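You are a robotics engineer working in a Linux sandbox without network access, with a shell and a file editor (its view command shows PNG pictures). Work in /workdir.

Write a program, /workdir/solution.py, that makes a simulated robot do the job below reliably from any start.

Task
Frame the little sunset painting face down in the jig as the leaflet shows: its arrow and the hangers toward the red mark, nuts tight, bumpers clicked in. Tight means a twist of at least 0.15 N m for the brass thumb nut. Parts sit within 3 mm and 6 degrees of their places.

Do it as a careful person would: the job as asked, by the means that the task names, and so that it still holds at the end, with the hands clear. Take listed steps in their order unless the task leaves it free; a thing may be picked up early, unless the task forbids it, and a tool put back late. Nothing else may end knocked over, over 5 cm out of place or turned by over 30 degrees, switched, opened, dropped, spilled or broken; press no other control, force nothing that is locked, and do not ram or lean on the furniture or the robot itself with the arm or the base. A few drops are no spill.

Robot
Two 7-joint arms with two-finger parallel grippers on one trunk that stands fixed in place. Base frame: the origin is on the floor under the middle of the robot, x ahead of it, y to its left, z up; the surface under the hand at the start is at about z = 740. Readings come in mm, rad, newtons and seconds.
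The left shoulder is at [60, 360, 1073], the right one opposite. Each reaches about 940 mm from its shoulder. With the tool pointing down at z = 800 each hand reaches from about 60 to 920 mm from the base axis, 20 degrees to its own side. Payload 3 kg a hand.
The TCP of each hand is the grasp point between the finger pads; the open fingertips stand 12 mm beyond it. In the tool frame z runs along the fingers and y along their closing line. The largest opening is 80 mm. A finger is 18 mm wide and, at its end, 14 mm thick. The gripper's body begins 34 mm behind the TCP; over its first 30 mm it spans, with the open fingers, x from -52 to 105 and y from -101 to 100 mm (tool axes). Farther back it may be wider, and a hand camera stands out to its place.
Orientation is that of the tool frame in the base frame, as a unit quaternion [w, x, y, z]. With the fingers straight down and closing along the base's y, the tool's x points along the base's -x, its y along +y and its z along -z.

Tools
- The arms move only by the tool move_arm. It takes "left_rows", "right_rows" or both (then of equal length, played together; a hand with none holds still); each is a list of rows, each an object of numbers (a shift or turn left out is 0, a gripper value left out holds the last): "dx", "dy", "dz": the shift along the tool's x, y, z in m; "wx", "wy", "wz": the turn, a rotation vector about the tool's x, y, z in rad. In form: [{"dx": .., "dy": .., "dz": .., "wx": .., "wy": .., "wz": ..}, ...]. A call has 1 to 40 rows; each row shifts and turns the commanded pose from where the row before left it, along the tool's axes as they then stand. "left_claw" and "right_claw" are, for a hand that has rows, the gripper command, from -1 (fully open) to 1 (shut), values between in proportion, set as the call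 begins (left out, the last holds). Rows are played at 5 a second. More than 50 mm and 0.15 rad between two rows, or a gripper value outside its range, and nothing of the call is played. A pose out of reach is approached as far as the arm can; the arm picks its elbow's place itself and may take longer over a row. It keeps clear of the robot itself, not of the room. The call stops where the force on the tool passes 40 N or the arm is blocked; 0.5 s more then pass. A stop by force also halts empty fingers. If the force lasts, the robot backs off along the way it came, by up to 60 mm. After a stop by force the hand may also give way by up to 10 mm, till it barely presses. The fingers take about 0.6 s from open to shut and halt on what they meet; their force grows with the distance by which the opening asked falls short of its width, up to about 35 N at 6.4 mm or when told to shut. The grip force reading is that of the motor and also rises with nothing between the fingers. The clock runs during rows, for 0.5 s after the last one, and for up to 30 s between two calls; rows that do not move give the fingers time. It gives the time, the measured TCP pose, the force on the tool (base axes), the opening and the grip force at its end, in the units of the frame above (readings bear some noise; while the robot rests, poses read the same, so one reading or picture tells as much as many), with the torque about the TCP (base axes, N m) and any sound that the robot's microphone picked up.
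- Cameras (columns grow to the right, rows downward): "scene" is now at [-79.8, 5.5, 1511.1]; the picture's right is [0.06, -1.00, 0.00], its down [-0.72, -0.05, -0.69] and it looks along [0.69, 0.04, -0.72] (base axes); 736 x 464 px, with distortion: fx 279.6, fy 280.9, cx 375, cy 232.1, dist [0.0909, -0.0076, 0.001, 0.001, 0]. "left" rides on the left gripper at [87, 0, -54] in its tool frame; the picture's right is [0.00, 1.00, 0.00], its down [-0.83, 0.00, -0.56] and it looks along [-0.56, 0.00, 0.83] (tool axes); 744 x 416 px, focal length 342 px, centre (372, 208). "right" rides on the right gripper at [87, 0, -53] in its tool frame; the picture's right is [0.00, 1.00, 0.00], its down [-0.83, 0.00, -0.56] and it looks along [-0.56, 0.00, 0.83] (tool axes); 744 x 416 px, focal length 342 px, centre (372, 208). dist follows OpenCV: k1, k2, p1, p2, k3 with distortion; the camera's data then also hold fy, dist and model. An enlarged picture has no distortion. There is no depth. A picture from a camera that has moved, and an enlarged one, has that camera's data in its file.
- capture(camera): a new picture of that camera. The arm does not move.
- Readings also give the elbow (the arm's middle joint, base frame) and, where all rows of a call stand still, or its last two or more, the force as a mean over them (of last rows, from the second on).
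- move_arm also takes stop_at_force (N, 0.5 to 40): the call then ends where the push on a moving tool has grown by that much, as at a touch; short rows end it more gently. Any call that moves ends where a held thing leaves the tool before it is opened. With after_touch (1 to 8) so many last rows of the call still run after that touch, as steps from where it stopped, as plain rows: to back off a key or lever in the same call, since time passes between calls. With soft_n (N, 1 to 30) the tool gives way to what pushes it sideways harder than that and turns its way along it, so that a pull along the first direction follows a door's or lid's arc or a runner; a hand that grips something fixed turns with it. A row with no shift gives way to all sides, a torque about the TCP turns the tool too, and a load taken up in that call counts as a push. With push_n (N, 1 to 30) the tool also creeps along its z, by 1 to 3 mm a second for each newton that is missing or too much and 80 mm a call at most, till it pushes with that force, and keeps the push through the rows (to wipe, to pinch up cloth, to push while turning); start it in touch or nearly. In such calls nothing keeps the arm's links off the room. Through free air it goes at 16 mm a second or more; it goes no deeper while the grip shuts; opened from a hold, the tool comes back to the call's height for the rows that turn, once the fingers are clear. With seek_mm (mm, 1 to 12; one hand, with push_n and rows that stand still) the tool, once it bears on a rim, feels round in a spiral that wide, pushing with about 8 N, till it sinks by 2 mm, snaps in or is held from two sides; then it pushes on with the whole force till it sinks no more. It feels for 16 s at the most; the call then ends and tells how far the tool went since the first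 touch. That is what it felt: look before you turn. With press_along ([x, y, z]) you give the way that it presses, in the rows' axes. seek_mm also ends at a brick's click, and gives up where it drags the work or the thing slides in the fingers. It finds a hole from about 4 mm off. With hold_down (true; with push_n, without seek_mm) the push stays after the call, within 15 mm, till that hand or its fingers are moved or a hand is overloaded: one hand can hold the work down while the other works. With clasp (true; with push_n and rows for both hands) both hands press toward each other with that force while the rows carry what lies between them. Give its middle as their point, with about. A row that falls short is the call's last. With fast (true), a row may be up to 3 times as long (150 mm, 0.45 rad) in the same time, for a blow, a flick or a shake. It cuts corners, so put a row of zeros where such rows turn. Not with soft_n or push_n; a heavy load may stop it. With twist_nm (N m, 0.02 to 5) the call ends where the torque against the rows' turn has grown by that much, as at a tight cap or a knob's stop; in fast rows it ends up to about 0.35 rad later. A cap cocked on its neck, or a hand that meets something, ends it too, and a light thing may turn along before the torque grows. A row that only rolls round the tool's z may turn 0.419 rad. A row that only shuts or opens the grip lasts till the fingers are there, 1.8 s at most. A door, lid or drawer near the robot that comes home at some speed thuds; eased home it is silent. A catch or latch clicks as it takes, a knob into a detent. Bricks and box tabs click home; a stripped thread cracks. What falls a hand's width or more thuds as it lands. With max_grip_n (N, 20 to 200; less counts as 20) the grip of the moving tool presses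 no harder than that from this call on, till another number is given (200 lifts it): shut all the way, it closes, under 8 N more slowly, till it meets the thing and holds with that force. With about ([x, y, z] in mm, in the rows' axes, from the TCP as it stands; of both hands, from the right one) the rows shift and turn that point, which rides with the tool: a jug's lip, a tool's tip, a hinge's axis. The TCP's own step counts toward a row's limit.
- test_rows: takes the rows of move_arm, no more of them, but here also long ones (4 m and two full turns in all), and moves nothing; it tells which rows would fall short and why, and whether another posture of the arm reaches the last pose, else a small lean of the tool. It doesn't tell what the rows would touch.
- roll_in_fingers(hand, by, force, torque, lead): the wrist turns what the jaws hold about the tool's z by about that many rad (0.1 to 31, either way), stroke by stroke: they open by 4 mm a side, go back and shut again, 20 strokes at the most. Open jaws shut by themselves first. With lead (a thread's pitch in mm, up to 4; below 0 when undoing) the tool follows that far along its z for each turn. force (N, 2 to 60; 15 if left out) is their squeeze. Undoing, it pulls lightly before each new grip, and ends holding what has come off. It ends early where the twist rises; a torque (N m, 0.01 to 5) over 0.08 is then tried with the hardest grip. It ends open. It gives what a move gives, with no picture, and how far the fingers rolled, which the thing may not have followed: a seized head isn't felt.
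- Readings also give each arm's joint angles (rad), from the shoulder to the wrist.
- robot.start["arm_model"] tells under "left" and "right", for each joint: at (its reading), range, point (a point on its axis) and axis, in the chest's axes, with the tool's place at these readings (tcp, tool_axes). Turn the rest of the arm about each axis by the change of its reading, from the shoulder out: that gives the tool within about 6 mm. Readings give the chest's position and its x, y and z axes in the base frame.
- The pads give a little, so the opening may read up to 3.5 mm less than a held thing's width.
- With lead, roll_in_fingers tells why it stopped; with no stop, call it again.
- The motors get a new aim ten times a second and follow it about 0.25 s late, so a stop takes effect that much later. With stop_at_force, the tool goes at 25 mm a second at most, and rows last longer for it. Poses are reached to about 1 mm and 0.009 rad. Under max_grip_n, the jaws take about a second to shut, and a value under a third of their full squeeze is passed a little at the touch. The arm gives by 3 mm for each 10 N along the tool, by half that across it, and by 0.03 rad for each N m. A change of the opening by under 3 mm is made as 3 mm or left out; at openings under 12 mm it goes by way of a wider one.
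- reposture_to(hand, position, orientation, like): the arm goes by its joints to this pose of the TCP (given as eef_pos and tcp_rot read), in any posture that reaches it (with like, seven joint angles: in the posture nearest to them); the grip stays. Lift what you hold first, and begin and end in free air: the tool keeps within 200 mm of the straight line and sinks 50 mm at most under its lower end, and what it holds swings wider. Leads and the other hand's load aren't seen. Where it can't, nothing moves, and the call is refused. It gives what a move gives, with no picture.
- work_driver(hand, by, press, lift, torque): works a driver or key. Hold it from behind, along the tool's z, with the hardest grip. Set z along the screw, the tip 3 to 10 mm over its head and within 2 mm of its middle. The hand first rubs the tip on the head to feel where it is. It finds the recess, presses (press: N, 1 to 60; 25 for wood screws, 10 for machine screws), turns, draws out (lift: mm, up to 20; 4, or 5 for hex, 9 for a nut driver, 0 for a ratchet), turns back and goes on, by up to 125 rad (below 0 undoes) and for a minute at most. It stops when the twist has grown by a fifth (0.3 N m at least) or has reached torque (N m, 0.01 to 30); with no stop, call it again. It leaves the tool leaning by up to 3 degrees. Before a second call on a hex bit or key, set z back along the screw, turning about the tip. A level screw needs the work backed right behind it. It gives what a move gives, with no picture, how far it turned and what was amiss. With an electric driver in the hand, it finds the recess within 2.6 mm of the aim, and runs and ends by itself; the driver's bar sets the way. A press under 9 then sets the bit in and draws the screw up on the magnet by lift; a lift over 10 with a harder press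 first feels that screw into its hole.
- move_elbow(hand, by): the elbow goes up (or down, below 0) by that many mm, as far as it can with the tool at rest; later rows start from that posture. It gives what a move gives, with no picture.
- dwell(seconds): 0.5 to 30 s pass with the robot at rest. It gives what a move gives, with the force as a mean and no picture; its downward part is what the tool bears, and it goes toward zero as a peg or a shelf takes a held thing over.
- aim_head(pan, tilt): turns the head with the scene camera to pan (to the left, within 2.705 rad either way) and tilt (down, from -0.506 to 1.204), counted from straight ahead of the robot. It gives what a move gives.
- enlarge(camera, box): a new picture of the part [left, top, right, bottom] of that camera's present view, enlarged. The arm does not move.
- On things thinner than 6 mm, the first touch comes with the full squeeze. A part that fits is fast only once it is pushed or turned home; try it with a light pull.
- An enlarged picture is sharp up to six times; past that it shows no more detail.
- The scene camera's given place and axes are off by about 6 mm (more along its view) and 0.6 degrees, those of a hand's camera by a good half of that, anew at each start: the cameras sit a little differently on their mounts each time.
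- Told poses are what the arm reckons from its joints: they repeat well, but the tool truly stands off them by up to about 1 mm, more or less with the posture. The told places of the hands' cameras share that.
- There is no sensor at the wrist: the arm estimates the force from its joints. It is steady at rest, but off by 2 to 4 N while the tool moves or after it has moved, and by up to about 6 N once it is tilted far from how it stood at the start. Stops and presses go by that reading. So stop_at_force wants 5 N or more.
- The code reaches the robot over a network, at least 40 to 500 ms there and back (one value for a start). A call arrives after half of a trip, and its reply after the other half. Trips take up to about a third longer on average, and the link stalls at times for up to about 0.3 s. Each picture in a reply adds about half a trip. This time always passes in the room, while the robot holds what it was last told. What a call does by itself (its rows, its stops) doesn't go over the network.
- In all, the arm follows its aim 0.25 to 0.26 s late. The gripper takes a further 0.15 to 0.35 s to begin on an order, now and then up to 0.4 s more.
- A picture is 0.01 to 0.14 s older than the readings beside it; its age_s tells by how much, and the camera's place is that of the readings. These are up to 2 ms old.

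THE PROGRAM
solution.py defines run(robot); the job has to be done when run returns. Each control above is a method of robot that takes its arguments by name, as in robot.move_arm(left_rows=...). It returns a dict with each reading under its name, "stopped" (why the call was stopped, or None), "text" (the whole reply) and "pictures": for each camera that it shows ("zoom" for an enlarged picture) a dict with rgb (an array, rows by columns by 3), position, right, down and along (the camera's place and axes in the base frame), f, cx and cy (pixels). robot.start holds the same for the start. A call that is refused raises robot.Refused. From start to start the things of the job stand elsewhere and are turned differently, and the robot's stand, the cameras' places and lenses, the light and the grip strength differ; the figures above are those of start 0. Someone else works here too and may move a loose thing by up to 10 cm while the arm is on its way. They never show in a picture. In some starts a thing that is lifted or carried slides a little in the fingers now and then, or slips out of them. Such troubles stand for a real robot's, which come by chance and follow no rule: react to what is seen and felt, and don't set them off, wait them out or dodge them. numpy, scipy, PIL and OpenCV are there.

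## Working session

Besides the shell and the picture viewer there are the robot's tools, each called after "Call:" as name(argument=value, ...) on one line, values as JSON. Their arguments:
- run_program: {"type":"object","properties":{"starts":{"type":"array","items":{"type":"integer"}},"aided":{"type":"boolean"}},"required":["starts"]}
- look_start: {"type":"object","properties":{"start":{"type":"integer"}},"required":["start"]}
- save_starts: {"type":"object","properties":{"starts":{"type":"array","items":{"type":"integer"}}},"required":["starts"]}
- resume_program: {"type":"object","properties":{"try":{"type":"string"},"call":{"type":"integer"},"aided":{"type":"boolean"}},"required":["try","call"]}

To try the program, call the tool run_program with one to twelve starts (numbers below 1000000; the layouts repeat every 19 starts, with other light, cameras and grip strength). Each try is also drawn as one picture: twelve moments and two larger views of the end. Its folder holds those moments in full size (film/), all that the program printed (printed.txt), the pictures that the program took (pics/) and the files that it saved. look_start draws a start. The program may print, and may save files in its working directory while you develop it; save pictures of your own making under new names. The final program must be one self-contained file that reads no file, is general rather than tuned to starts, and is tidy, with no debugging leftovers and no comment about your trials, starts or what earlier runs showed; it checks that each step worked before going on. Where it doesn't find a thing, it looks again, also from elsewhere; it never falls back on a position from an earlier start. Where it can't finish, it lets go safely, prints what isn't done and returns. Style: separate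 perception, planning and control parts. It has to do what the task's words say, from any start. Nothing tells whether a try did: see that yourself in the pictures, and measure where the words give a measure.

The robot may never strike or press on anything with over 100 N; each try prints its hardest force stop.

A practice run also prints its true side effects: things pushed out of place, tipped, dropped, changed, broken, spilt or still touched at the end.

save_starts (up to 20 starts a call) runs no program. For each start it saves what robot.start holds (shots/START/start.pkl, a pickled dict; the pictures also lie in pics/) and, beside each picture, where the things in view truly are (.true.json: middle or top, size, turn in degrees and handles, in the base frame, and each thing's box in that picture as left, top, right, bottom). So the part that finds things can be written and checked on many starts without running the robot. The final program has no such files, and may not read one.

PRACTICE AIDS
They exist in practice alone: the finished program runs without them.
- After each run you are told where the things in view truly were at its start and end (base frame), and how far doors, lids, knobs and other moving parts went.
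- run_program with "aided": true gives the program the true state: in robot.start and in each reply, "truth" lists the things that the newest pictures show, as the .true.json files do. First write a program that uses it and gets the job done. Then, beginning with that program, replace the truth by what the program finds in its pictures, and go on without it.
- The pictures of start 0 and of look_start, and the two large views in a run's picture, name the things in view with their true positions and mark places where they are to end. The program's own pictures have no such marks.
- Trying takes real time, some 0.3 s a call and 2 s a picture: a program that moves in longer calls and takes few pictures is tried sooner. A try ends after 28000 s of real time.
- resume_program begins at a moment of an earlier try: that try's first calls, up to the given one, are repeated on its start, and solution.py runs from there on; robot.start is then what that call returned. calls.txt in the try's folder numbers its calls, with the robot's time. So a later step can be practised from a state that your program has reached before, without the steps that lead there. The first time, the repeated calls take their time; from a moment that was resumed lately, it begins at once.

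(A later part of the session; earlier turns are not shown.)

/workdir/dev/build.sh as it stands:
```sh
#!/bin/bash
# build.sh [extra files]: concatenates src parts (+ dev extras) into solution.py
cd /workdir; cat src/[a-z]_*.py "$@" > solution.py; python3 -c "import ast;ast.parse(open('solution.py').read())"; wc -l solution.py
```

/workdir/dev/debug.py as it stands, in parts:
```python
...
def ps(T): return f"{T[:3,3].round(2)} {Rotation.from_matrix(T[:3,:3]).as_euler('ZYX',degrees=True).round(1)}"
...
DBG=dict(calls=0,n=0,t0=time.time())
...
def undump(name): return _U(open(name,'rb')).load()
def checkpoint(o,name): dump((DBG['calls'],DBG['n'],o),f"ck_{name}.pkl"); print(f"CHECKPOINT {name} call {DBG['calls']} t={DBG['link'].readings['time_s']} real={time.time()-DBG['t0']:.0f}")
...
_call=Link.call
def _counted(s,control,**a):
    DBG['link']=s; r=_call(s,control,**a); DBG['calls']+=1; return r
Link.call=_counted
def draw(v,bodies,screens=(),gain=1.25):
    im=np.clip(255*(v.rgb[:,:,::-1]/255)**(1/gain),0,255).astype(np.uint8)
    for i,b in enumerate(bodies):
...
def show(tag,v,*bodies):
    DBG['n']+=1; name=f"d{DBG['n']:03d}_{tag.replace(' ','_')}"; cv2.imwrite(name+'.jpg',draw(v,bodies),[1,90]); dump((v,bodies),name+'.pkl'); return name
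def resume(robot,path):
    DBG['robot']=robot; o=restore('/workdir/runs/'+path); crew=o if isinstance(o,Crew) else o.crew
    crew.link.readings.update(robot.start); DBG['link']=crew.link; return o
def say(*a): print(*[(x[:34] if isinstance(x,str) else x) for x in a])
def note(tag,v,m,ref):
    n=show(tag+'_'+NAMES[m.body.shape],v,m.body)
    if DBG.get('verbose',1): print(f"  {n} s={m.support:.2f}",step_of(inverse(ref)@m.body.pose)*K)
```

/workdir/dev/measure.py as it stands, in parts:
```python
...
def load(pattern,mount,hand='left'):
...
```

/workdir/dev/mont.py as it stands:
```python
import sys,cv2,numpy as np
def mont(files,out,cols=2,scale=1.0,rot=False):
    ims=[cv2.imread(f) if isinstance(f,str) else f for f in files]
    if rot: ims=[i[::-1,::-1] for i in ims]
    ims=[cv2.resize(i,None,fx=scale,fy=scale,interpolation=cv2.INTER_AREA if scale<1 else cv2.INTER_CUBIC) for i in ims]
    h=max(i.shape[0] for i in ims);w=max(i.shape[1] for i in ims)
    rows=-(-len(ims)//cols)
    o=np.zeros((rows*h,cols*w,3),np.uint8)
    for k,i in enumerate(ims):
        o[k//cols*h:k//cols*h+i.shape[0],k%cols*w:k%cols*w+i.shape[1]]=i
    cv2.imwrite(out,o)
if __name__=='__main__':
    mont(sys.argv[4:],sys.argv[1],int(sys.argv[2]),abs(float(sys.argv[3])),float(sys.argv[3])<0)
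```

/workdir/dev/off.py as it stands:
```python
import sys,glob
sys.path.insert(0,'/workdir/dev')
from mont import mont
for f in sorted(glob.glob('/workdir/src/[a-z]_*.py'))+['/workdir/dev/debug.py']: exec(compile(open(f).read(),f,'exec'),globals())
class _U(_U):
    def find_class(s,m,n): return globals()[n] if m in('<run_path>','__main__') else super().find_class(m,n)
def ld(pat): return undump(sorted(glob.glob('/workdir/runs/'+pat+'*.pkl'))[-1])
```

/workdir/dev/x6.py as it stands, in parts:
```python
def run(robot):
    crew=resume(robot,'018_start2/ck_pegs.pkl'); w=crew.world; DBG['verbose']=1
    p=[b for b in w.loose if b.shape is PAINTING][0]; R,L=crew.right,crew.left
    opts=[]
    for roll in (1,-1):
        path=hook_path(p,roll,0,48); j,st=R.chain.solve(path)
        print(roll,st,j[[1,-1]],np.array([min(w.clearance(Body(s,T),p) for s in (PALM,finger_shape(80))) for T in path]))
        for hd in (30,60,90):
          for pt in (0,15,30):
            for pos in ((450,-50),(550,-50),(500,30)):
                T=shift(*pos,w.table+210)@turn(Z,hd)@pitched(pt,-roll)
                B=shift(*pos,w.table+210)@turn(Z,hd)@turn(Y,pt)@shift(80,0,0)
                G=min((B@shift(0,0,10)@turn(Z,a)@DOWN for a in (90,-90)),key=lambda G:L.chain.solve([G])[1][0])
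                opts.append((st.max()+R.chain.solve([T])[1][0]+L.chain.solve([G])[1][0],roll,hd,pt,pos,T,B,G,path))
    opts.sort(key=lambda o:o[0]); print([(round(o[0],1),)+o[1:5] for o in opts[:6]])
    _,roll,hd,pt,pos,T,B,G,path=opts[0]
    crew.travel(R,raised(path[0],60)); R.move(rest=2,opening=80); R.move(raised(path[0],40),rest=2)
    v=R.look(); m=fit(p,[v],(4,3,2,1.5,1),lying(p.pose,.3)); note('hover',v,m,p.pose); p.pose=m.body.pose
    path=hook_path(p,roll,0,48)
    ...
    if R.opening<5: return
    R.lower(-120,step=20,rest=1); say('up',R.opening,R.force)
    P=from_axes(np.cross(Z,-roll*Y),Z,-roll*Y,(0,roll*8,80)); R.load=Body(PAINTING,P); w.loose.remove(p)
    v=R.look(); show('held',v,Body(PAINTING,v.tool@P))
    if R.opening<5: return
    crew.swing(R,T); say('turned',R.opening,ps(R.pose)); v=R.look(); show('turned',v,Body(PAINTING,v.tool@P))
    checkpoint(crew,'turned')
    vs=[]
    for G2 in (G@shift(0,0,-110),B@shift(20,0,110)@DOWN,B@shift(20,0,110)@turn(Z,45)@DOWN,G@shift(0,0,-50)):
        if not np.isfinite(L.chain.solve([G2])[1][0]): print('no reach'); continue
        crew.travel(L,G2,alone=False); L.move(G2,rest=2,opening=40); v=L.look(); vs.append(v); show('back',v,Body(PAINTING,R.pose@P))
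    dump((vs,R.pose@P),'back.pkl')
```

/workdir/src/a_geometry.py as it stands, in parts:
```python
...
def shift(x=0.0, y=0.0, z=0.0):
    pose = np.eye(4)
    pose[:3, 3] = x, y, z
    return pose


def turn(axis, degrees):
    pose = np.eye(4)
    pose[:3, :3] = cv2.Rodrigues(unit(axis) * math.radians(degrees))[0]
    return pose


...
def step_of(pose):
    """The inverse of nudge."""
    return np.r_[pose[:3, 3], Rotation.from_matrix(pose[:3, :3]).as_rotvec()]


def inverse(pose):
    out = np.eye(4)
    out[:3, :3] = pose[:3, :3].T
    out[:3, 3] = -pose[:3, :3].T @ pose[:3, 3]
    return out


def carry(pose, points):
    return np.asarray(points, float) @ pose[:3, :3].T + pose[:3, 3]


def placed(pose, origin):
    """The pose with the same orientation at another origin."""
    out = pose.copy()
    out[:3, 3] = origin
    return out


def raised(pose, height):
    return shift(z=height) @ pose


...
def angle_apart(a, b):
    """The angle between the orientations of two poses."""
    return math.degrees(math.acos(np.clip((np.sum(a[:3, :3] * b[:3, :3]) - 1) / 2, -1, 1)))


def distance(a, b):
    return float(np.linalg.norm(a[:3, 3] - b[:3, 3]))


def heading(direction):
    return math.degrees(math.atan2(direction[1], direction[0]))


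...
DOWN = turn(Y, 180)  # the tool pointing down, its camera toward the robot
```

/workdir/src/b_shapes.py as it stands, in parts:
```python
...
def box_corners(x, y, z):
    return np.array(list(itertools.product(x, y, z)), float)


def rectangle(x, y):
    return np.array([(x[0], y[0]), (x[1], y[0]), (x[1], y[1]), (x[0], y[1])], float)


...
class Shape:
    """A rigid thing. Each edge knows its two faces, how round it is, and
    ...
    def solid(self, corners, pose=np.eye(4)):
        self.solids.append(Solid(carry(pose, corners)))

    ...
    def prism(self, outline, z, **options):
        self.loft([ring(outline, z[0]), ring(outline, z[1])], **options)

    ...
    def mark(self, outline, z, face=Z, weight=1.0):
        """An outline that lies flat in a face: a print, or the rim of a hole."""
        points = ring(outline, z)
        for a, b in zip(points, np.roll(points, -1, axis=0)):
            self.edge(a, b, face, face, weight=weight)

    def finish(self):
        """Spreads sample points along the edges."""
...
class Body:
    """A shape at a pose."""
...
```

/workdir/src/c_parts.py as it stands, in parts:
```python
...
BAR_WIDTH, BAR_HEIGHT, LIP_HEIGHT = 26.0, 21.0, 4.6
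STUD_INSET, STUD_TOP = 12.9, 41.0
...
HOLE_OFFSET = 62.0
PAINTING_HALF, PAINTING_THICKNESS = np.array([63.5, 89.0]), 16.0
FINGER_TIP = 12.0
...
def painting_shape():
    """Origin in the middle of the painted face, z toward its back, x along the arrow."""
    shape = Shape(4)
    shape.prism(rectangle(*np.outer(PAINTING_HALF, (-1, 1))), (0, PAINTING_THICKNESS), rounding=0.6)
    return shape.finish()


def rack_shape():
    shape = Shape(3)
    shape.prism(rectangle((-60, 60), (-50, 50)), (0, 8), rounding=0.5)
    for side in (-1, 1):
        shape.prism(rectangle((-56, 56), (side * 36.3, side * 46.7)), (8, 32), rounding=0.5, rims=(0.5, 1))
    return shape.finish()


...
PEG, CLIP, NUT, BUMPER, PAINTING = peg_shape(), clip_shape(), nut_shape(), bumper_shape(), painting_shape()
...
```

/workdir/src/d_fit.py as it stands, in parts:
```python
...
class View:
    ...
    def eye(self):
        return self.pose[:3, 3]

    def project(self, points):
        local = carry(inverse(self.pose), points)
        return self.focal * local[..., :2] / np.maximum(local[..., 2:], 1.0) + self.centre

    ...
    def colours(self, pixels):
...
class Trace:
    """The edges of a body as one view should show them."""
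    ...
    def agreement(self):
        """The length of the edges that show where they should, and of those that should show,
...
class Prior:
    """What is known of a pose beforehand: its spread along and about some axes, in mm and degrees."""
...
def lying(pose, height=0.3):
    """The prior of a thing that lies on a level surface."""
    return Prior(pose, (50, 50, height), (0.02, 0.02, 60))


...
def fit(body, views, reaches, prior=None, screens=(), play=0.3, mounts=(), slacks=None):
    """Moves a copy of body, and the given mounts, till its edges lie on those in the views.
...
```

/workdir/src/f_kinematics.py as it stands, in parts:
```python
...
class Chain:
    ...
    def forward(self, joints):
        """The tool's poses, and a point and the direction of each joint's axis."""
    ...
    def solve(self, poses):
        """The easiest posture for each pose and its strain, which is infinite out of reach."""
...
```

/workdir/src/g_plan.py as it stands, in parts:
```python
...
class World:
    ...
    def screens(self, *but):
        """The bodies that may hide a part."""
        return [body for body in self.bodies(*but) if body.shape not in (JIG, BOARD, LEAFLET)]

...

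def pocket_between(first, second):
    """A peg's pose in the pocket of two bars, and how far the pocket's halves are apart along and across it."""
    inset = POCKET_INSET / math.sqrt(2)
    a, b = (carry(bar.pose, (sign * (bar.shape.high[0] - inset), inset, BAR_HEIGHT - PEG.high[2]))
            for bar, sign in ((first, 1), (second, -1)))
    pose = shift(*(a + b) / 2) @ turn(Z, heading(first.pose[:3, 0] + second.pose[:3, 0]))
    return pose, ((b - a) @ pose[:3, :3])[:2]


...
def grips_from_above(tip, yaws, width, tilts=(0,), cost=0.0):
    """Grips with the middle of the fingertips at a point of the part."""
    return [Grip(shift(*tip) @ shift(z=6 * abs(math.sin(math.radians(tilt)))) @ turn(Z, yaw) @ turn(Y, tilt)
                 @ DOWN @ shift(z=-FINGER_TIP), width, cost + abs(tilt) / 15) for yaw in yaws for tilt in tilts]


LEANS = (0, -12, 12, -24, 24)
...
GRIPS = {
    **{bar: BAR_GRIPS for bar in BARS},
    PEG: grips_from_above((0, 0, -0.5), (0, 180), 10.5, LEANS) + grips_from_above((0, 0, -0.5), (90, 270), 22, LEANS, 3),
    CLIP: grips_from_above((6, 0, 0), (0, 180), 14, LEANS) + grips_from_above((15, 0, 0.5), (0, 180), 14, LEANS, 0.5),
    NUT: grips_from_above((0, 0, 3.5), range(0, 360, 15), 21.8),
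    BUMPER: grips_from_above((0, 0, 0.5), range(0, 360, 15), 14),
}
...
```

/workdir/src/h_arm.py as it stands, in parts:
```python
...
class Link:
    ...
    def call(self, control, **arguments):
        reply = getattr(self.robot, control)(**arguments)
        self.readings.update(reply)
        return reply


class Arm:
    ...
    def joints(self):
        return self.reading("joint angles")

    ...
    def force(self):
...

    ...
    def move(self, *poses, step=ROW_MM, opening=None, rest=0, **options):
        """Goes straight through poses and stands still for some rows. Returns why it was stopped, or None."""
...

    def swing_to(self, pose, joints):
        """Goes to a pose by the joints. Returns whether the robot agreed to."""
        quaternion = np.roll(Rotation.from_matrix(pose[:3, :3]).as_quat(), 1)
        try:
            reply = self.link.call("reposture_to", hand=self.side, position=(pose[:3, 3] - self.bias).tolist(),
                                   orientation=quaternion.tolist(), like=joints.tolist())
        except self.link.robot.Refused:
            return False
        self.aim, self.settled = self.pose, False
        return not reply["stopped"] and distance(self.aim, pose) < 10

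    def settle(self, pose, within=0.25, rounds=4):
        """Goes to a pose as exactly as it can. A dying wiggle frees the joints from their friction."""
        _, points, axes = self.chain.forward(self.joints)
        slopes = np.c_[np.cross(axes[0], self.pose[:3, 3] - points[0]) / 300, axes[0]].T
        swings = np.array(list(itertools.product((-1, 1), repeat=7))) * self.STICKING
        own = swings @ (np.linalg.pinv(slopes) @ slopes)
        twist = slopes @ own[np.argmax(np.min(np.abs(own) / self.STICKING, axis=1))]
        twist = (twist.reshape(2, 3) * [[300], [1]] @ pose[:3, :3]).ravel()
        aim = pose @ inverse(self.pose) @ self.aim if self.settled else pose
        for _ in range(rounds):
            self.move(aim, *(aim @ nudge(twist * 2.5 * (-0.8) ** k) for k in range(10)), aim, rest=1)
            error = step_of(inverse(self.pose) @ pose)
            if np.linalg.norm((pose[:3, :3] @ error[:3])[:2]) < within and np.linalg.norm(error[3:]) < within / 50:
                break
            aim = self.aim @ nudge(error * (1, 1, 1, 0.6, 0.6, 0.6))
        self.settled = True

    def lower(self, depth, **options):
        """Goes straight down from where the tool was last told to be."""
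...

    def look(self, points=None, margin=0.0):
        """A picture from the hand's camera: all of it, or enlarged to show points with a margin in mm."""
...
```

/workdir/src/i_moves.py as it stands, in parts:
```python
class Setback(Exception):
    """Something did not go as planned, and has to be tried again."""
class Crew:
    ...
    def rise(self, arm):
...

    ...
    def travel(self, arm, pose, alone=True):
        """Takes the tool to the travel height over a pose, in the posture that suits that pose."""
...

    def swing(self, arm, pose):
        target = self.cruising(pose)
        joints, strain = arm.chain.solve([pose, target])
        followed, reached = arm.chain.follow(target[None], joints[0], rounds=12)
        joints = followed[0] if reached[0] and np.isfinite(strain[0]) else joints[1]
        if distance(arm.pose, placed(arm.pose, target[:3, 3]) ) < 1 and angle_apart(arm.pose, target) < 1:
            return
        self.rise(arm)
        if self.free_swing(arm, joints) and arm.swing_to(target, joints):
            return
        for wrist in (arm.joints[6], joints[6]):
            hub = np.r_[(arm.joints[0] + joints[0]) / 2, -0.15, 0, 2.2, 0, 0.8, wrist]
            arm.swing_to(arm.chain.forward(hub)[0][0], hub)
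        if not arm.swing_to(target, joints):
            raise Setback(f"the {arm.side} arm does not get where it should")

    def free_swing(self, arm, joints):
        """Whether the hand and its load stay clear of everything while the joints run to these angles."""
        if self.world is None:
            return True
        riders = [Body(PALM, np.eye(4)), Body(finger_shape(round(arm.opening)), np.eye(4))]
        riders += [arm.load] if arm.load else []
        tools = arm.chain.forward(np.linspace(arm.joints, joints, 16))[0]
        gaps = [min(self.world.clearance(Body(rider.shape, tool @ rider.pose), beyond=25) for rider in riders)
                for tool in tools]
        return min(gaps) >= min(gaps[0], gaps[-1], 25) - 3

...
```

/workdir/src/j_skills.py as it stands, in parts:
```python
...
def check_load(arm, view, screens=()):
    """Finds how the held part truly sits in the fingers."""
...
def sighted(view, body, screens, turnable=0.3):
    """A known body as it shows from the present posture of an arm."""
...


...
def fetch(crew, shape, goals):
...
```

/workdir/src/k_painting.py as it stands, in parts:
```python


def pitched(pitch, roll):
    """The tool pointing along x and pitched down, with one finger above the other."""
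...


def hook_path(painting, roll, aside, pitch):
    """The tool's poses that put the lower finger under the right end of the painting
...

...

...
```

```bash
cd /workdir; tail -8 runs/021_start2/calls.txt; cat > /tmp/a.py <<'E'
exec(open('/workdir/dev/off.py').read())
_,_,crew=undump('/workdir/runs/018_start2/ck_pegs.pkl'); w=crew.world; R,L=crew.right,crew.left
print(crew.link.readings['arm_model']['right']['range'],crew.link.readings['arm_model']['left']['range'])
out=[]
for hd in (-30,0,30,45,60,90):
  for pt in (0,15,30,45):
    for pos in ((450,-100),(550,-100),(650,-100),(500,0),(600,0),(700,0)):
      for z in (200,300):
        T=shift(*pos,w.table+z)@turn(Z,hd)@pitched(pt,-1)
        B=shift(*pos,w.table+z)@turn(Z,hd)@turn(Y,pt)@shift(80,0,0)
        out.append((hd,pt,pos,z,T,B@shift(0,0,10)@turn(Z,90)@DOWN,B@shift(0,0,10)@turn(Z,-90)@DOWN))
j,s=R.chain.solve([o[4] for o in out]); ja,sa=L.chain.solve([o[5] for o in out]); jb,sb=L.chain.solve([o[6] for o in out])
for k in np.argsort(s+np.minimum(sa,sb))[:16]: print(out[k][:4],round(s[k],1),j[k],round(sa[k],1),round(sb[k],1))
E
python3 /tmp/a.py
```

```text
252 439.9 s move_arm
253 440.0 s capture
254 441.8 s move_arm
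255 441.9 s capture
256 444.1 s move_arm
257 444.2 s capture
258 447.1 s reposture_to
259 451.2 s reposture_to
[[-2.86234, 2.86234], [-1.72788, 1.72788], [-2.86234, 2.86234], [0.10472, 3.03687], [-2.86234, 2.86234], [-0.57596, 3.12414], [-3.64774, 2.07694]] [[-2.86234, 2.86234], [-1.72788, 1.72788], [-2.86234, 2.86234], [0.10472, 3.03687], [-2.86234, 2.86234], [-0.57596, 3.12414], [-3.64774, 2.07694]]
(30, 45, (600, 0), 300) 0.8 [ 0.91  0.18 -0.36  2.29 -0.2  -0.1  -1.31] inf 0.8
(45, 45, (600, 0), 300) 1.1 [-0.31  0.26  0.9   2.28 -0.04 -0.07 -1.82] inf 0.5
(60, 45, (700, 0), 300) 1.0 [ 0.16  0.41  0.39  1.84  0.82  0.35 -2.85] 2.4 0.7
(60, 45, (700, 0), 200) 1.1 [-0.11  0.67  0.71  1.87  0.59  0.1  -2.85] 3.1 0.6
(90, 45, (700, 0), 300) 0.9 [ 0.03  0.52  0.44  1.62  0.7   0.84 -3.18] 1.8 0.8
(30, 45, (550, -100), 300) 1.2 [ 0.84 -0.07 -0.41  2.6  -0.28 -0.18 -1.38] inf 0.7
(45, 45, (600, 0), 200) 1.5 [ 0.06  0.45  0.5   2.28 -0.14 -0.29 -1.78] inf 0.5
(90, 45, (700, 0), 200) 1.1 [-0.15  0.74  0.68  1.67  0.52  0.64 -3.21] 2.0 0.9
(60, 45, (650, -100), 300) 1.6 [ 0.2   0.16  0.2   2.12  1.13  0.47 -3.18] 1.8 0.6
(60, 45, (600, 0), 300) 1.6 [ 0.38  0.16  0.24  2.13  1.16  0.29 -3.05] inf 0.6
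(0, 45, (500, 0), 300) 1.7 [ 0.5  -0.05  0.23  2.35 -1.21  0.52  0.16] inf 0.6
(30, 45, (600, 0), 200) 1.7 [ 0.71  0.4  -0.08  2.29  0.18 -0.33 -1.64] inf 0.6
(-30, 30, (500, 0), 300) 1.8 [ 0.72  0.12  0.23  2.17 -1.23  1.19  0.62] 1.0 0.5
(-30, 30, (500, 0), 200) 2.1 [ 0.77  0.31  0.18  2.17 -1.34  1.14  0.82] 0.9 0.4
(30, 45, (500, 0), 300) 2.3 [ 0.37 -0.02  0.17  2.38 -1.41  0.   -0.15] inf 0.5
(-30, 15, (500, 0), 300) 2.5 [ 0.79  0.19  0.23  2.17 -1.44  1.4   0.77] 0.8 0.3
```

```bash
cd /workdir; python3 - <<'E'
s=open('src/i_moves.py').read()
a=s.index("        if distance(arm.pose, placed(arm.pose"); b=s.index("    def free_swing")
s=s[:a]+'''        if distance(arm.pose, target) < 1 and angle_apart(arm.pose, target) < 1:
            return
        self.rise(arm)
        if self.free_swing(arm, joints) and arm.swing_to(joints, target):
            return
        for wrist in (arm.joints[6], joints[6]):
            arm.swing_to(np.r_[(arm.joints[0] + joints[0]) / 2, -0.15, 0, 2.2, 0, 0.8, wrist])
        if not arm.swing_to(joints, target):
            raise Setback(f"the {arm.side} arm does not get where it should")

'''+s[b:]
open('src/i_moves.py','w').write(s)
s=open('src/h_arm.py').read()
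a=s.index("    def swing_to"); b=s.index("    def settle")
s=s[:a]+'''    def swing_to(self, joints, pose=None, splits=2):
        """Goes to a posture, in several legs if the robot refuses to in one. Returns whether it got there."""
        pose = self.chain.forward(joints)[0][0] if pose is None else pose
        quaternion = np.roll(Rotation.from_matrix(pose[:3, :3]).as_quat(), 1)
        try:
            reply = self.link.call("reposture_to", hand=self.side, position=(pose[:3, 3] - self.bias).tolist(),
                                   orientation=quaternion.tolist(), like=joints.tolist())
        except self.link.robot.Refused:
            return (splits > 0 and self.swing_to((self.joints + joints) / 2, None, splits - 1)
                    and self.swing_to(joints, pose, splits - 1))
        self.aim, self.settled = self.pose, False
        return not reply["stopped"] and distance(self.aim, pose) < 10

'''+s[b:]
open('src/h_arm.py','w').write(s)
s=open('dev/debug.py').read()
s=s.replace("    DBG['link']=s; r=_call(s,control,**a); DBG['calls']+=1; return r","""    DBG['link']=s
    try: r=_call(s,control,**a)
    except s.robot.Refused as e: print('REFUSED',control,str(e)[:160]); raise
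    DBG['calls']+=1; return r""")
open('dev/debug.py','w').write(s)
s=open('dev/x6.py').read()
s=s.replace("for hd in (30,60,90)","for hd in (30,45)").replace("for pt in (0,15,30)","for pt in (45,)").replace("((450,-50),(550,-50),(500,30))","((600,0),)").replace("w.table+210","w.table+280")
s=s.replace("B@shift(20,0,110)@DOWN,B@shift(20,0,110)@turn(Z,45)@DOWN","B@shift(20,0,110)@turn(Z,-150)@DOWN,B@shift(20,0,110)@turn(Z,-40)@DOWN")
s=s.replace("crew.travel(L,G2,alone=False); L.move(G2,rest=2,opening=40)","crew.travel(L,G2,alone=False) if not G2[2,3]<(B@shift(0,0,70))[2,3] else L.move(G@shift(0,0,-110)); L.move(G2,rest=2,opening=40)")
open('dev/x6.py','w').write(s)
E
dev/build.sh dev/debug.py dev/x6.py
```

```text
1822 solution.py
```

Call:
resume_program(try="018_start2", call=241)

```text
start 2: the program ran to its end; ended at 466 s after 30 calls; force stops 0; side effects: frame painting is still touched; picture: runs/022_start2/film.png
truly, at the start (base frame, mm): hanger frame bar middle [630.0, 457.0, 760.0], turned 2.0 degrees; drilled frame bar middle [703.0, 296.0, 760.0], turned -8.0 degrees; short frame bar middle [732.0, 371.0, 760.0], turned -1.0 degrees; short frame bar middle [732.0, 552.0, 760.0], turned -23.0 degrees; yellow bow-tie peg middle [836.0, 27.0, 746.0], turned 113.0 degrees; white canvas clip middle [830.0, -59.0, 743.0], turned -72.0 degrees; yellow bow-tie peg middle [535.0, -190.0, 754.0], turned 39.0 degrees; white canvas clip middle [499.0, 80.0, 743.0], turned -108.0 degrees; yellow bow-tie peg middle [673.0, -387.0, 746.0], turned 33.0 degrees; white canvas clip middle [512.0, 19.0, 743.0], turned 159.0 degrees; yellow bow-tie peg middle [615.0, -109.0, 754.0], turned 93.0 degrees; white canvas clip middle [571.0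, -183.0, 751.0], turned 171.0 degrees; little sunset painting middle [791.0, -208.0, 780.0], turned -91.0 degrees; brass thumb nut middle [509.0, 158.0, 745.0], turned -74.0 degrees; brass thumb nut middle [833.0, 72.0, 745.0], turned 10.0 degrees; brass thumb nut middle [663.0, -308.0, 753.0], turned -166.0 degrees
truly, at the end (base frame, mm): hanger frame bar middle [750.0, 105.0, 772.0], turned 90.0 degrees; drilled frame bar middle [600.0, 104.0, 772.0], turned -90.0 degrees; short frame bar middle [676.0, 205.0, 772.0], turned -180.0 degrees; short frame bar middle [675.0, 5.0, 772.0], turned 0.0 degrees; yellow bow-tie peg middle [601.0, 205.0, 766.0], turned 44.0 degrees; white canvas clip middle [830.0, -59.0, 743.0], turned -72.0 degrees; yellow bow-tie peg middle [751.0, 5.0, 766.0], turned 45.0 degrees; white canvas clip middle [499.0, 80.0, 743.0], turned -108.0 degrees; yellow bow-tie peg middle [600.0, 4.0, 766.0], turned 135.0 degrees; white canvas clip middle [512.0, 19.0, 743.0], turned 159.0 degrees; white canvas clip middle [571.0, -183.0, 751.0], turned 171.0 degrees; little sunset painting middle [640.0, 39.0, 963.0], turned -134.0 degrees; brass thumb nut middle [509.0, 158.0, 745.0], turned -74.0 degrees; brass thumb nut middle [833.0, 72.0, 745.0], turned 10.0 degrees; brass thumb nut middle [663.0, -308.0, 753.0], turned -166.0 degrees; brass thumb nut middle [782.0, -325.0, 745.0], turned 102.0 degrees
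1 [0.67 0.68 0.68 0.68 0.8  0.93 1.07 1.21] [[-0.29  1.06  0.4   1.3   0.49  0.93 -0.39]
 [-0.32  1.1   0.36  1.22  0.86  1.2  -0.6 ]] [12.    5.33  5.33  8.33  9.74  7.81  5.02  5.19]
-1 [2.73 2.46 2.32 2.31 2.85 3.44 3.96  inf] [[-0.38  1.1   0.53  1.31  0.34  0.9  -3.46]
 [-0.54  1.21  0.71  1.25  0.51  1.08 -3.59]] [12.    5.33  5.33  8.33  9.74  7.81  5.02  5.19]
[(np.float64(2.7), 1, 45, 45, (600, 0)), (np.float64(2.8), 1, 30, 45, (600, 0)), (np.float64(inf), -1, 30, 45, (600, 0)), (np.float64(inf), -1, 45, 45, (600, 0))]
  d057_hover_painting s=0.84 [-0.39  0.62  0.21 -0.01 -0.01  0.2 ]
None [ 1.  -1.  -2.1]
None [ 1.2 -1.4 -1.9]
closed 16.1 [ 1.2 -1.1 -1.6]
up 16.1 [ 1.9 -1.8 -2.8]
turned 16.1 [ 600.34   -0.26 1020.28] [ -45.3 
CHECKPOINT turned call 259 t=447.8 real=20
```

```bash
cd /workdir/runs/022_start2; ls *.jpg; python3 ../../dev/mont.py /tmp/m.jpg 2 1 d062*.jpg d063*.jpg *back.jpg
```

```text
d057_hover_painting.jpg
d058_hooked.jpg
d059_half.jpg
d060_tipped.jpg
d061_closed.jpg
d062_held.jpg
d063_turned.jpg
d064_back.jpg
d065_back.jpg
d066_back.jpg
d067_back.jpg
```

View /tmp/m.jpg

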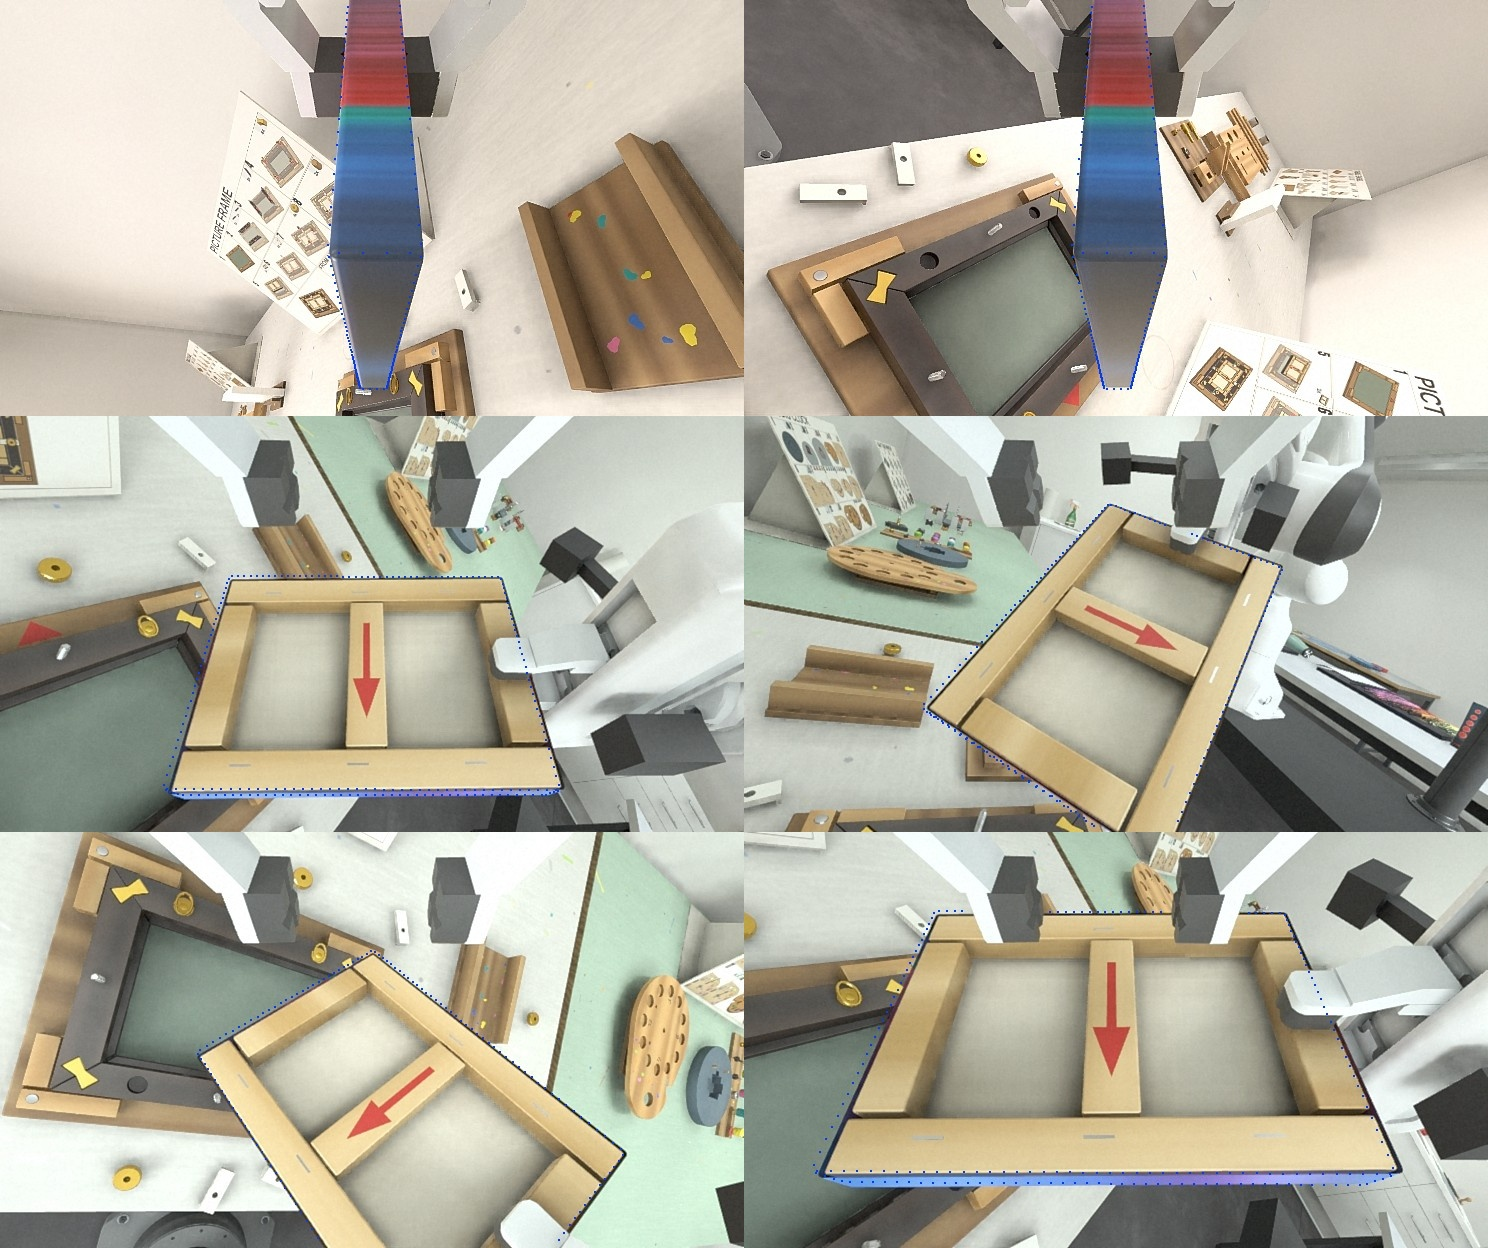

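```bash
cd /workdir; cat > /tmp/a.py <<'E'
exec(open('/workdir/dev/off.py').read())
vs,P=undump('/workdir/runs/022_start2/back.pkl')
m=fit(Body(PAINTING,P),vs,(4,3,2,1.5,1,.7),Prior(P,(5,5,5),(3,3,3))); print(m.support,step_of(inverse(P)@m.body.pose)*K,m.slacks); P=m.body.pose
ims=[]
for k in (0,2):
  for z in (16,):
    g=np.mgrid[-70:70:.2,-95:95:.2].transpose(1,2,0); pts=carry(shift(*m.slacks[k])@P,np.concatenate([g,np.full(g.shape[:2]+(1,),z)],-1))
    im=vs[k].colours(vs[k].project(pts))[:,:,::-1].astype(np.uint8).copy()
    for a in range(-60,61,10): cv2.line(im,(0,(a+70)*5),(12,(a+70)*5),(255,0,0)); cv2.putText(im,str(a),(14,(a+70)*5+4),0,.4,(255,0,0))
    for a in range(-90,91,10): cv2.line(im,((a+95)*5,344),((a+95)*5,356),(255,0,0)); cv2.putText(im,str(a),((a+95)*5-8,340),0,.4,(255,0,0))
    ims.append(im)
mont(ims,'/tmp/m.jpg',2,.85)
def with_back(fx,fy,cb,floor,top):
    s=Shape(3); s.prism(rectangle(*np.outer(PAINTING_HALF,(-1,1))),(0,16),rounding=.6); s.solids=[]
    s.solid(box_corners((-63.5,63.5),(-89,89),(0,floor)))
    for sg in (-1,1):
        for z in (floor,16): s.mark(rectangle((-fx,fx),(sg*cb,sg*fy)),z)
        s.solid(box_corners((sg*fx,sg*63.5),(-89,89),(0,16))); s.solid(box_corners((-63.5,63.5),(sg*fy,sg*89),(0,16)))
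    s.solid(box_corners((-fx,fx),(-cb,cb),(0,16)))
    return s.finish()
par=[42,68,9,3,16]
def sc(par):
    b=Body(with_back(*par),P); t=np.array([Trace(v,Body(b.shape,shift(*s)@P)).agreement() for v,s in zip(vs,m.slacks)]); a=np.trace(t.sum(0),axis1=1,axis2=2); return a[0]/a[1]
for it in range(2):
  for i,rg in enumerate((np.arange(40,47,.25),np.arange(65,72,.25),np.arange(7,11,.25),np.arange(.5,9,.5))):
    r=[sc(par[:i]+[x]+par[i+1:]) for x in rg]; par[i]=rg[np.argmax(r)]
    if it: print(i,par[i],np.round(r,2))
E
python3 /tmp/a.py
```

```text
0.7011407865536615 [ 0.1  -1.29 -0.7  -0.64  0.55  0.51] [[-0.39 -0.02  0.33]
 [ 0.23  0.13  0.26]
 [-0.04 -0.54  0.19]
 [ 0.21  0.42 -0.77]]
0 43.75 [0.58 0.59 0.6  0.6  0.6  0.6  0.58 0.58 0.57 0.57 0.58 0.6  0.61 0.64 0.65 0.65 0.64 0.61 0.58 0.57 0.56 0.57 0.58 0.6  0.6  0.6  0.58 0.56]
1 70.25 [0.62 0.62 0.62 0.62 0.63 0.63 0.63 0.63 0.63 0.62 0.62 0.61 0.61 0.61 0.61 0.61 0.62 0.62 0.63 0.64 0.65 0.65 0.65 0.64 0.63 0.62 0.61 0.6 ]
2 9.75 [0.59 0.59 0.58 0.58 0.58 0.58 0.59 0.59 0.61 0.62 0.64 0.65 0.65 0.63 0.61 0.59]
3 4.5 [0.61 0.6  0.6  0.61 0.61 0.62 0.62 0.64 0.65 0.64 0.62 0.6  0.59 0.59 0.59 0.59 0.59]
```

View /tmp/m.jpg

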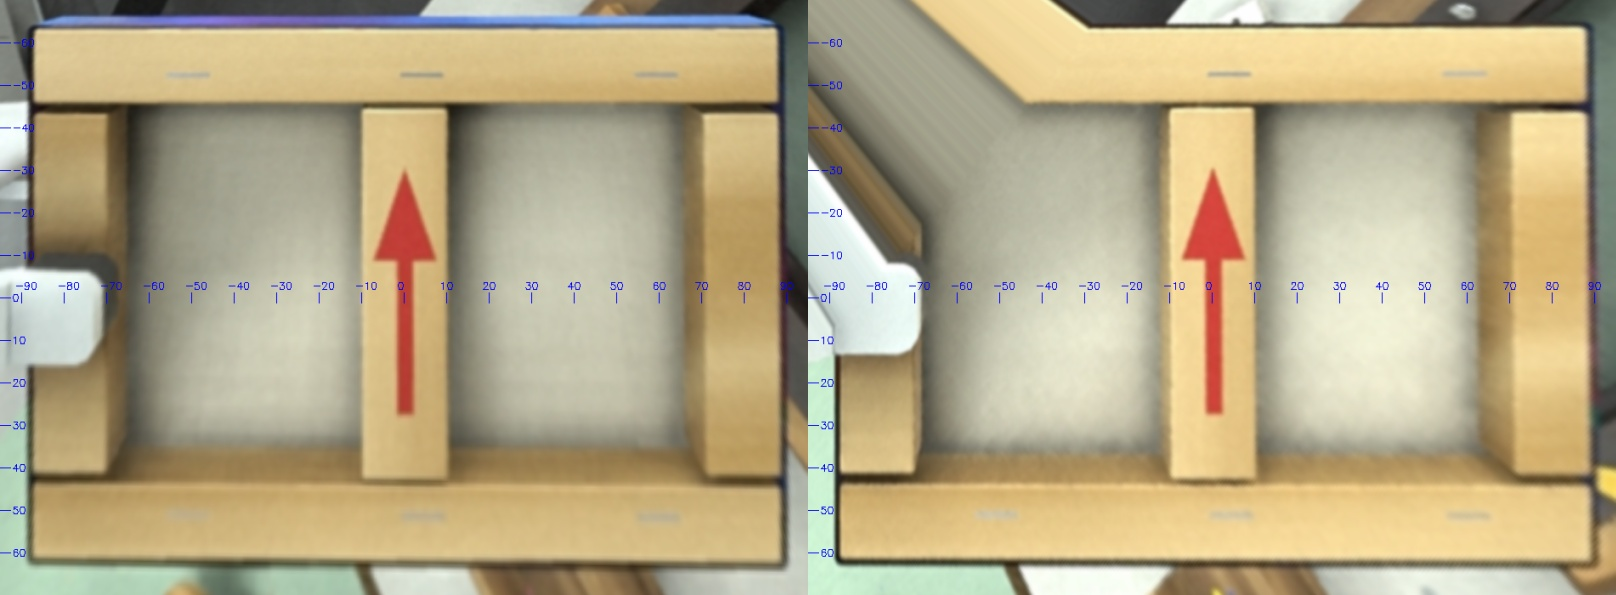

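```bash
cd /workdir; python3 - <<'E'
s=open('src/c_parts.py').read()
a=s.index("    shape.prism(rectangle(*np.outer(PAINTING_HALF"); b=s.index("def rack_shape")
s=s[:a]+'''    (x, y), back, canvas = PAINTING_HALF, PAINTING_THICKNESS, 4.0
    shape.prism(rectangle((-x, x), (-y, y)), (0, back), rounding=0.8, rims=(1, 0.3))
    shape.solids.clear()
    shape.solid(box_corners((-x, x), (-y, y), (0, canvas)))
    shape.solid(box_corners((-44.5, 44.5), (-CROSSBAR / 2, CROSSBAR / 2), (0, back)))
    shape.mark(rectangle((1 - x, x - 1), (1 - y, y - 1)), back)
    shape.mark([(29.5, 0), (8, 7.2), (8, 2), (-28.5, 2), (-28.5, -2), (8, -2), (8, -7.2)], back, weight=2)
    for side in (-1, 1):
        shape.solid(box_corners((side * 44.5, side * x), (-y, y), (0, back)))
        shape.solid(box_corners((-x, x), (side * 70, side * y), (0, back)))
        shape.mark(rectangle((-44.5, 44.5), (side * CROSSBAR / 2, side * 70)), back)
    return shape.finish()


'''+s[b:]
s=s.replace("PAINTING_HALF, PAINTING_THICKNESS = np.array([63.5, 89.0]), 16.0","PAINTING_HALF, PAINTING_THICKNESS, CROSSBAR = np.array([63.5, 89.0]), 16.0, 20.0")
open('src/c_parts.py','w').write(s)
s=open('src/g_plan.py').read()
s=s.replace("    BUMPER: grips","    PAINTING: grips_from_above((0, 0, 6.5), (0, 180), CROSSBAR, LEANS),\n    BUMPER: grips")
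s=s.replace('''def pocket_between''','''    def painting_place(self):
        bars = [self.built["bar", side].pose for side in range(4)]
        pose = self.jig.pose @ turn(Z, np.mean([heading(self.jig.pose[:3, :3].T @ (bar @ turn(Z, -90 * side - 90))[:3, 0])
                                                for side, bar in enumerate(bars)]))
        middles = carry(inverse(pose), [bar[:3, 3] for bar in bars])
        return pose @ shift(middles[::2, 0].mean(), middles[1::2, 1].mean(), LIP_HEIGHT)

    def stud_place(self, side, height=0.0):
        return self.built["bar", side].pose @ shift(0, STUD_INSET, BAR_HEIGHT + height) @ turn(Z, 90)

    def hole_place(self, end):
        return self.built["bar", 2].pose @ shift((1 - 2 * end) * HOLE_OFFSET, STUD_INSET, BAR_HEIGHT + 0.5)


def pocket_between''').replace('''[0]


    def painting_place''','''[0]

    def painting_place''')
open('src/g_plan.py','w').write(s)
E
cat >> src/k_painting.py <<'E'


def plan_handover(world, giver, taker, held):
    """Where one arm holds the painting out, and the grip with which the other takes it."""
    roll = np.sign(held[1, 2])
    tools = np.array([shift(x, y, world.table + 280) @ turn(Z, yaw) @ pitched(pitch, roll)
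                      for x, y in ((500, 0), (600, 0), (700, 0)) for yaw in (-30, 0, 30, 45, 60) for pitch in (30, 45)])
    joints, strain = giver.chain.solve(tools)
    strain = strain + 0.5 * np.abs(joints - giver.joints).max(1)
    options = []
    for grip in GRIPS[PAINTING]:
        seat = taker.chain.solve([world.painting_place() @ grip.tool])[1][0]
        costs = strain + grip.cost + 2 * seat + np.maximum(
            *(taker.chain.solve(tools @ held @ grip.tool @ shift(z=-back))[1] for back in (0, 100)))
        options.append((costs.min(), tools[costs.argmin()], grip))
    return min(options, key=lambda option: option[0])[1:]


def hover(crew, arm, place, spin, hosts, height, margin):
    """Holds the load over its place and looks at both. Returns the tool's pose for that place."""
    world = crew.world
    goal = place() @ spin
    arm.move(raised(goal, height) @ inverse(arm.load.pose), rest=2)
    view = arm.look(np.vstack([carry(arm.pose, arm.load.corners), carry(raised(goal, 6), arm.load.shape.corners)]), margin)
    check_load(arm, view)
    held = Body(arm.load.shape, view.tool @ arm.load.pose)
    for host in hosts:
        host.pose = sighted(view, host, [held, *world.screens(host)]).body.pose
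    return place() @ spin @ inverse(arm.load.pose)
E
cat > dev/x7.py <<'E'
def run(robot):
    crew=resume(robot,'018_start2/ck_pegs.pkl'); w=crew.world; DBG['verbose']=1
    p=[b for b in w.loose if b.shape is PAINTING][0]; R,L=crew.right,crew.left; roll=1
    path=hook_path(p,roll,0,48)
    crew.travel(R,raised(path[0],60)); R.move(rest=2,opening=80); R.move(raised(path[0],40),rest=2)
    v=R.look(); m=fit(p,[v],(4,3,2,1.5,1),lying(p.pose,.3)); p.pose=m.body.pose
    path=hook_path(p,roll,0,48)
    R.move(path[0],step=20); R.move(path[1],path[2],step=6,rest=1,stop_at_force=12); R.move(*path[3:],step=8)
    R.move(rest=2,opening=0); R.lower(-120,step=20,rest=1)
    P=placed(np.round(inverse(path[-1])@p.pose),(0,roll*8,80)); R.load=Body(PAINTING,P); w.loose.remove(p)
    check_load(R,R.look())
    T,grip=plan_handover(w,R,L,R.load.pose); say(ps(T),ps(grip.tool))
    crew.swing(R,T)
    P=R.pose@R.load.pose
    crew.travel(L,P@grip.tool@shift(z=-100),alone=False); L.move(rest=1,opening=40)
    for back in (45,0):
        v=L.look(); m=fit(Body(PAINTING,P),[v],(4,3,2,1.5,1,.7),Prior(P,(5,5,5),(3,3,3))); note('offer',v,m,P); P=m.body.pose
        say(L.move(P@grip.tool@shift(z=-back),step=15,rest=2),step_of(inverse(P@grip.tool)@L.pose)*K,L.force,R.force)
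    L.move(rest=1,opening=0); say('closed',L.opening,L.force,R.force); show('both',L.look())
    L.load=Body(PAINTING,inverse(L.pose)@P); L.load=Body(PAINTING,shift(*(L.load.pose@grip.tool)[:3,3]*(1,0,1))@inverse(grip.tool))
    R.move(rest=1,opening=50); R.load=None; R.move(R.aim@shift(z=-60),step=20); check_load(L,L.look())
    R.move(R.aim@shift(z=-60),step=30)
    bars=[w.built['bar',k] for k in range(4)]
    crew.travel(L,w.painting_place()@inverse(L.load.pose))
    tool=hover(crew,L,w.painting_place,np.eye(4),bars,32,60); goal=w.painting_place()
    err=lambda arm: step_of(inverse(goal)@arm.pose@arm.load.pose)*K
    L.move(raised(tool,21)); L.settle(raised(tool,20)); say('settled',err(L))
    L.lower(L.pose[2,3]-tool[2,3]-12,step=2,rest=1); say('part',err(L),L.force); show('part',L.look())
    L.lower(13,step=3,rest=1); say('down',err(L),L.force)
    L.move(rest=1,opening=30); L.load=None; L.lower(-60,step=15,rest=2)
    v=L.look(); m=fit(Body(PAINTING,goal),[v],(3,2,1.5,1,.7),Prior(goal,(5,5,5),(3,3,3)),bars); note('seated',v,m,goal)
    w.built['painting',0]=Body(PAINTING,goal)
    checkpoint(crew,'painting'); DBG['verbose']=0
    for k in range(4):
        plan=fetch(crew,CLIP,{s:raised(w.stud_place(s),2) for s in range(4) if ('clip',s) not in w.built}); arm=plan.arm; s=plan.place
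        crew.travel(arm,plan.goal@inverse(arm.load.pose))
        tool=hover(crew,arm,lambda:w.stud_place(s),np.eye(4),[w.built['bar',s]],34,12); goal=w.stud_place(s)
        arm.move(raised(tool,24)); arm.settle(raised(tool,23),.4); e=err(arm)
        arm.lower(arm.pose[2,3]-tool[2,3]-15,step=2,rest=1); say('part',e[[0,1,5]],err(arm),arm.force[2])
        arm.lower(arm.pose[2,3]-tool[2,3]-1.5,step=3,rest=1); say('down',err(arm),arm.force[2])
        arm.move(rest=1,opening=22); arm.load=None; arm.lower(-35,step=12,rest=2)
        v=arm.look(carry(goal,CLIP.corners),12); m=fit(Body(CLIP,goal),[v],(2,1.5,1,.7),Prior(goal,(2,2,2),(3,3,5)),[w.built['bar',s]]); DBG['verbose']=1; note('seated',v,m,goal); DBG['verbose']=0
        w.built['clip',s]=m.body
    checkpoint(crew,'clips')
E
dev/build.sh dev/debug.py dev/x7.py
```

```text
1885 solution.py
```

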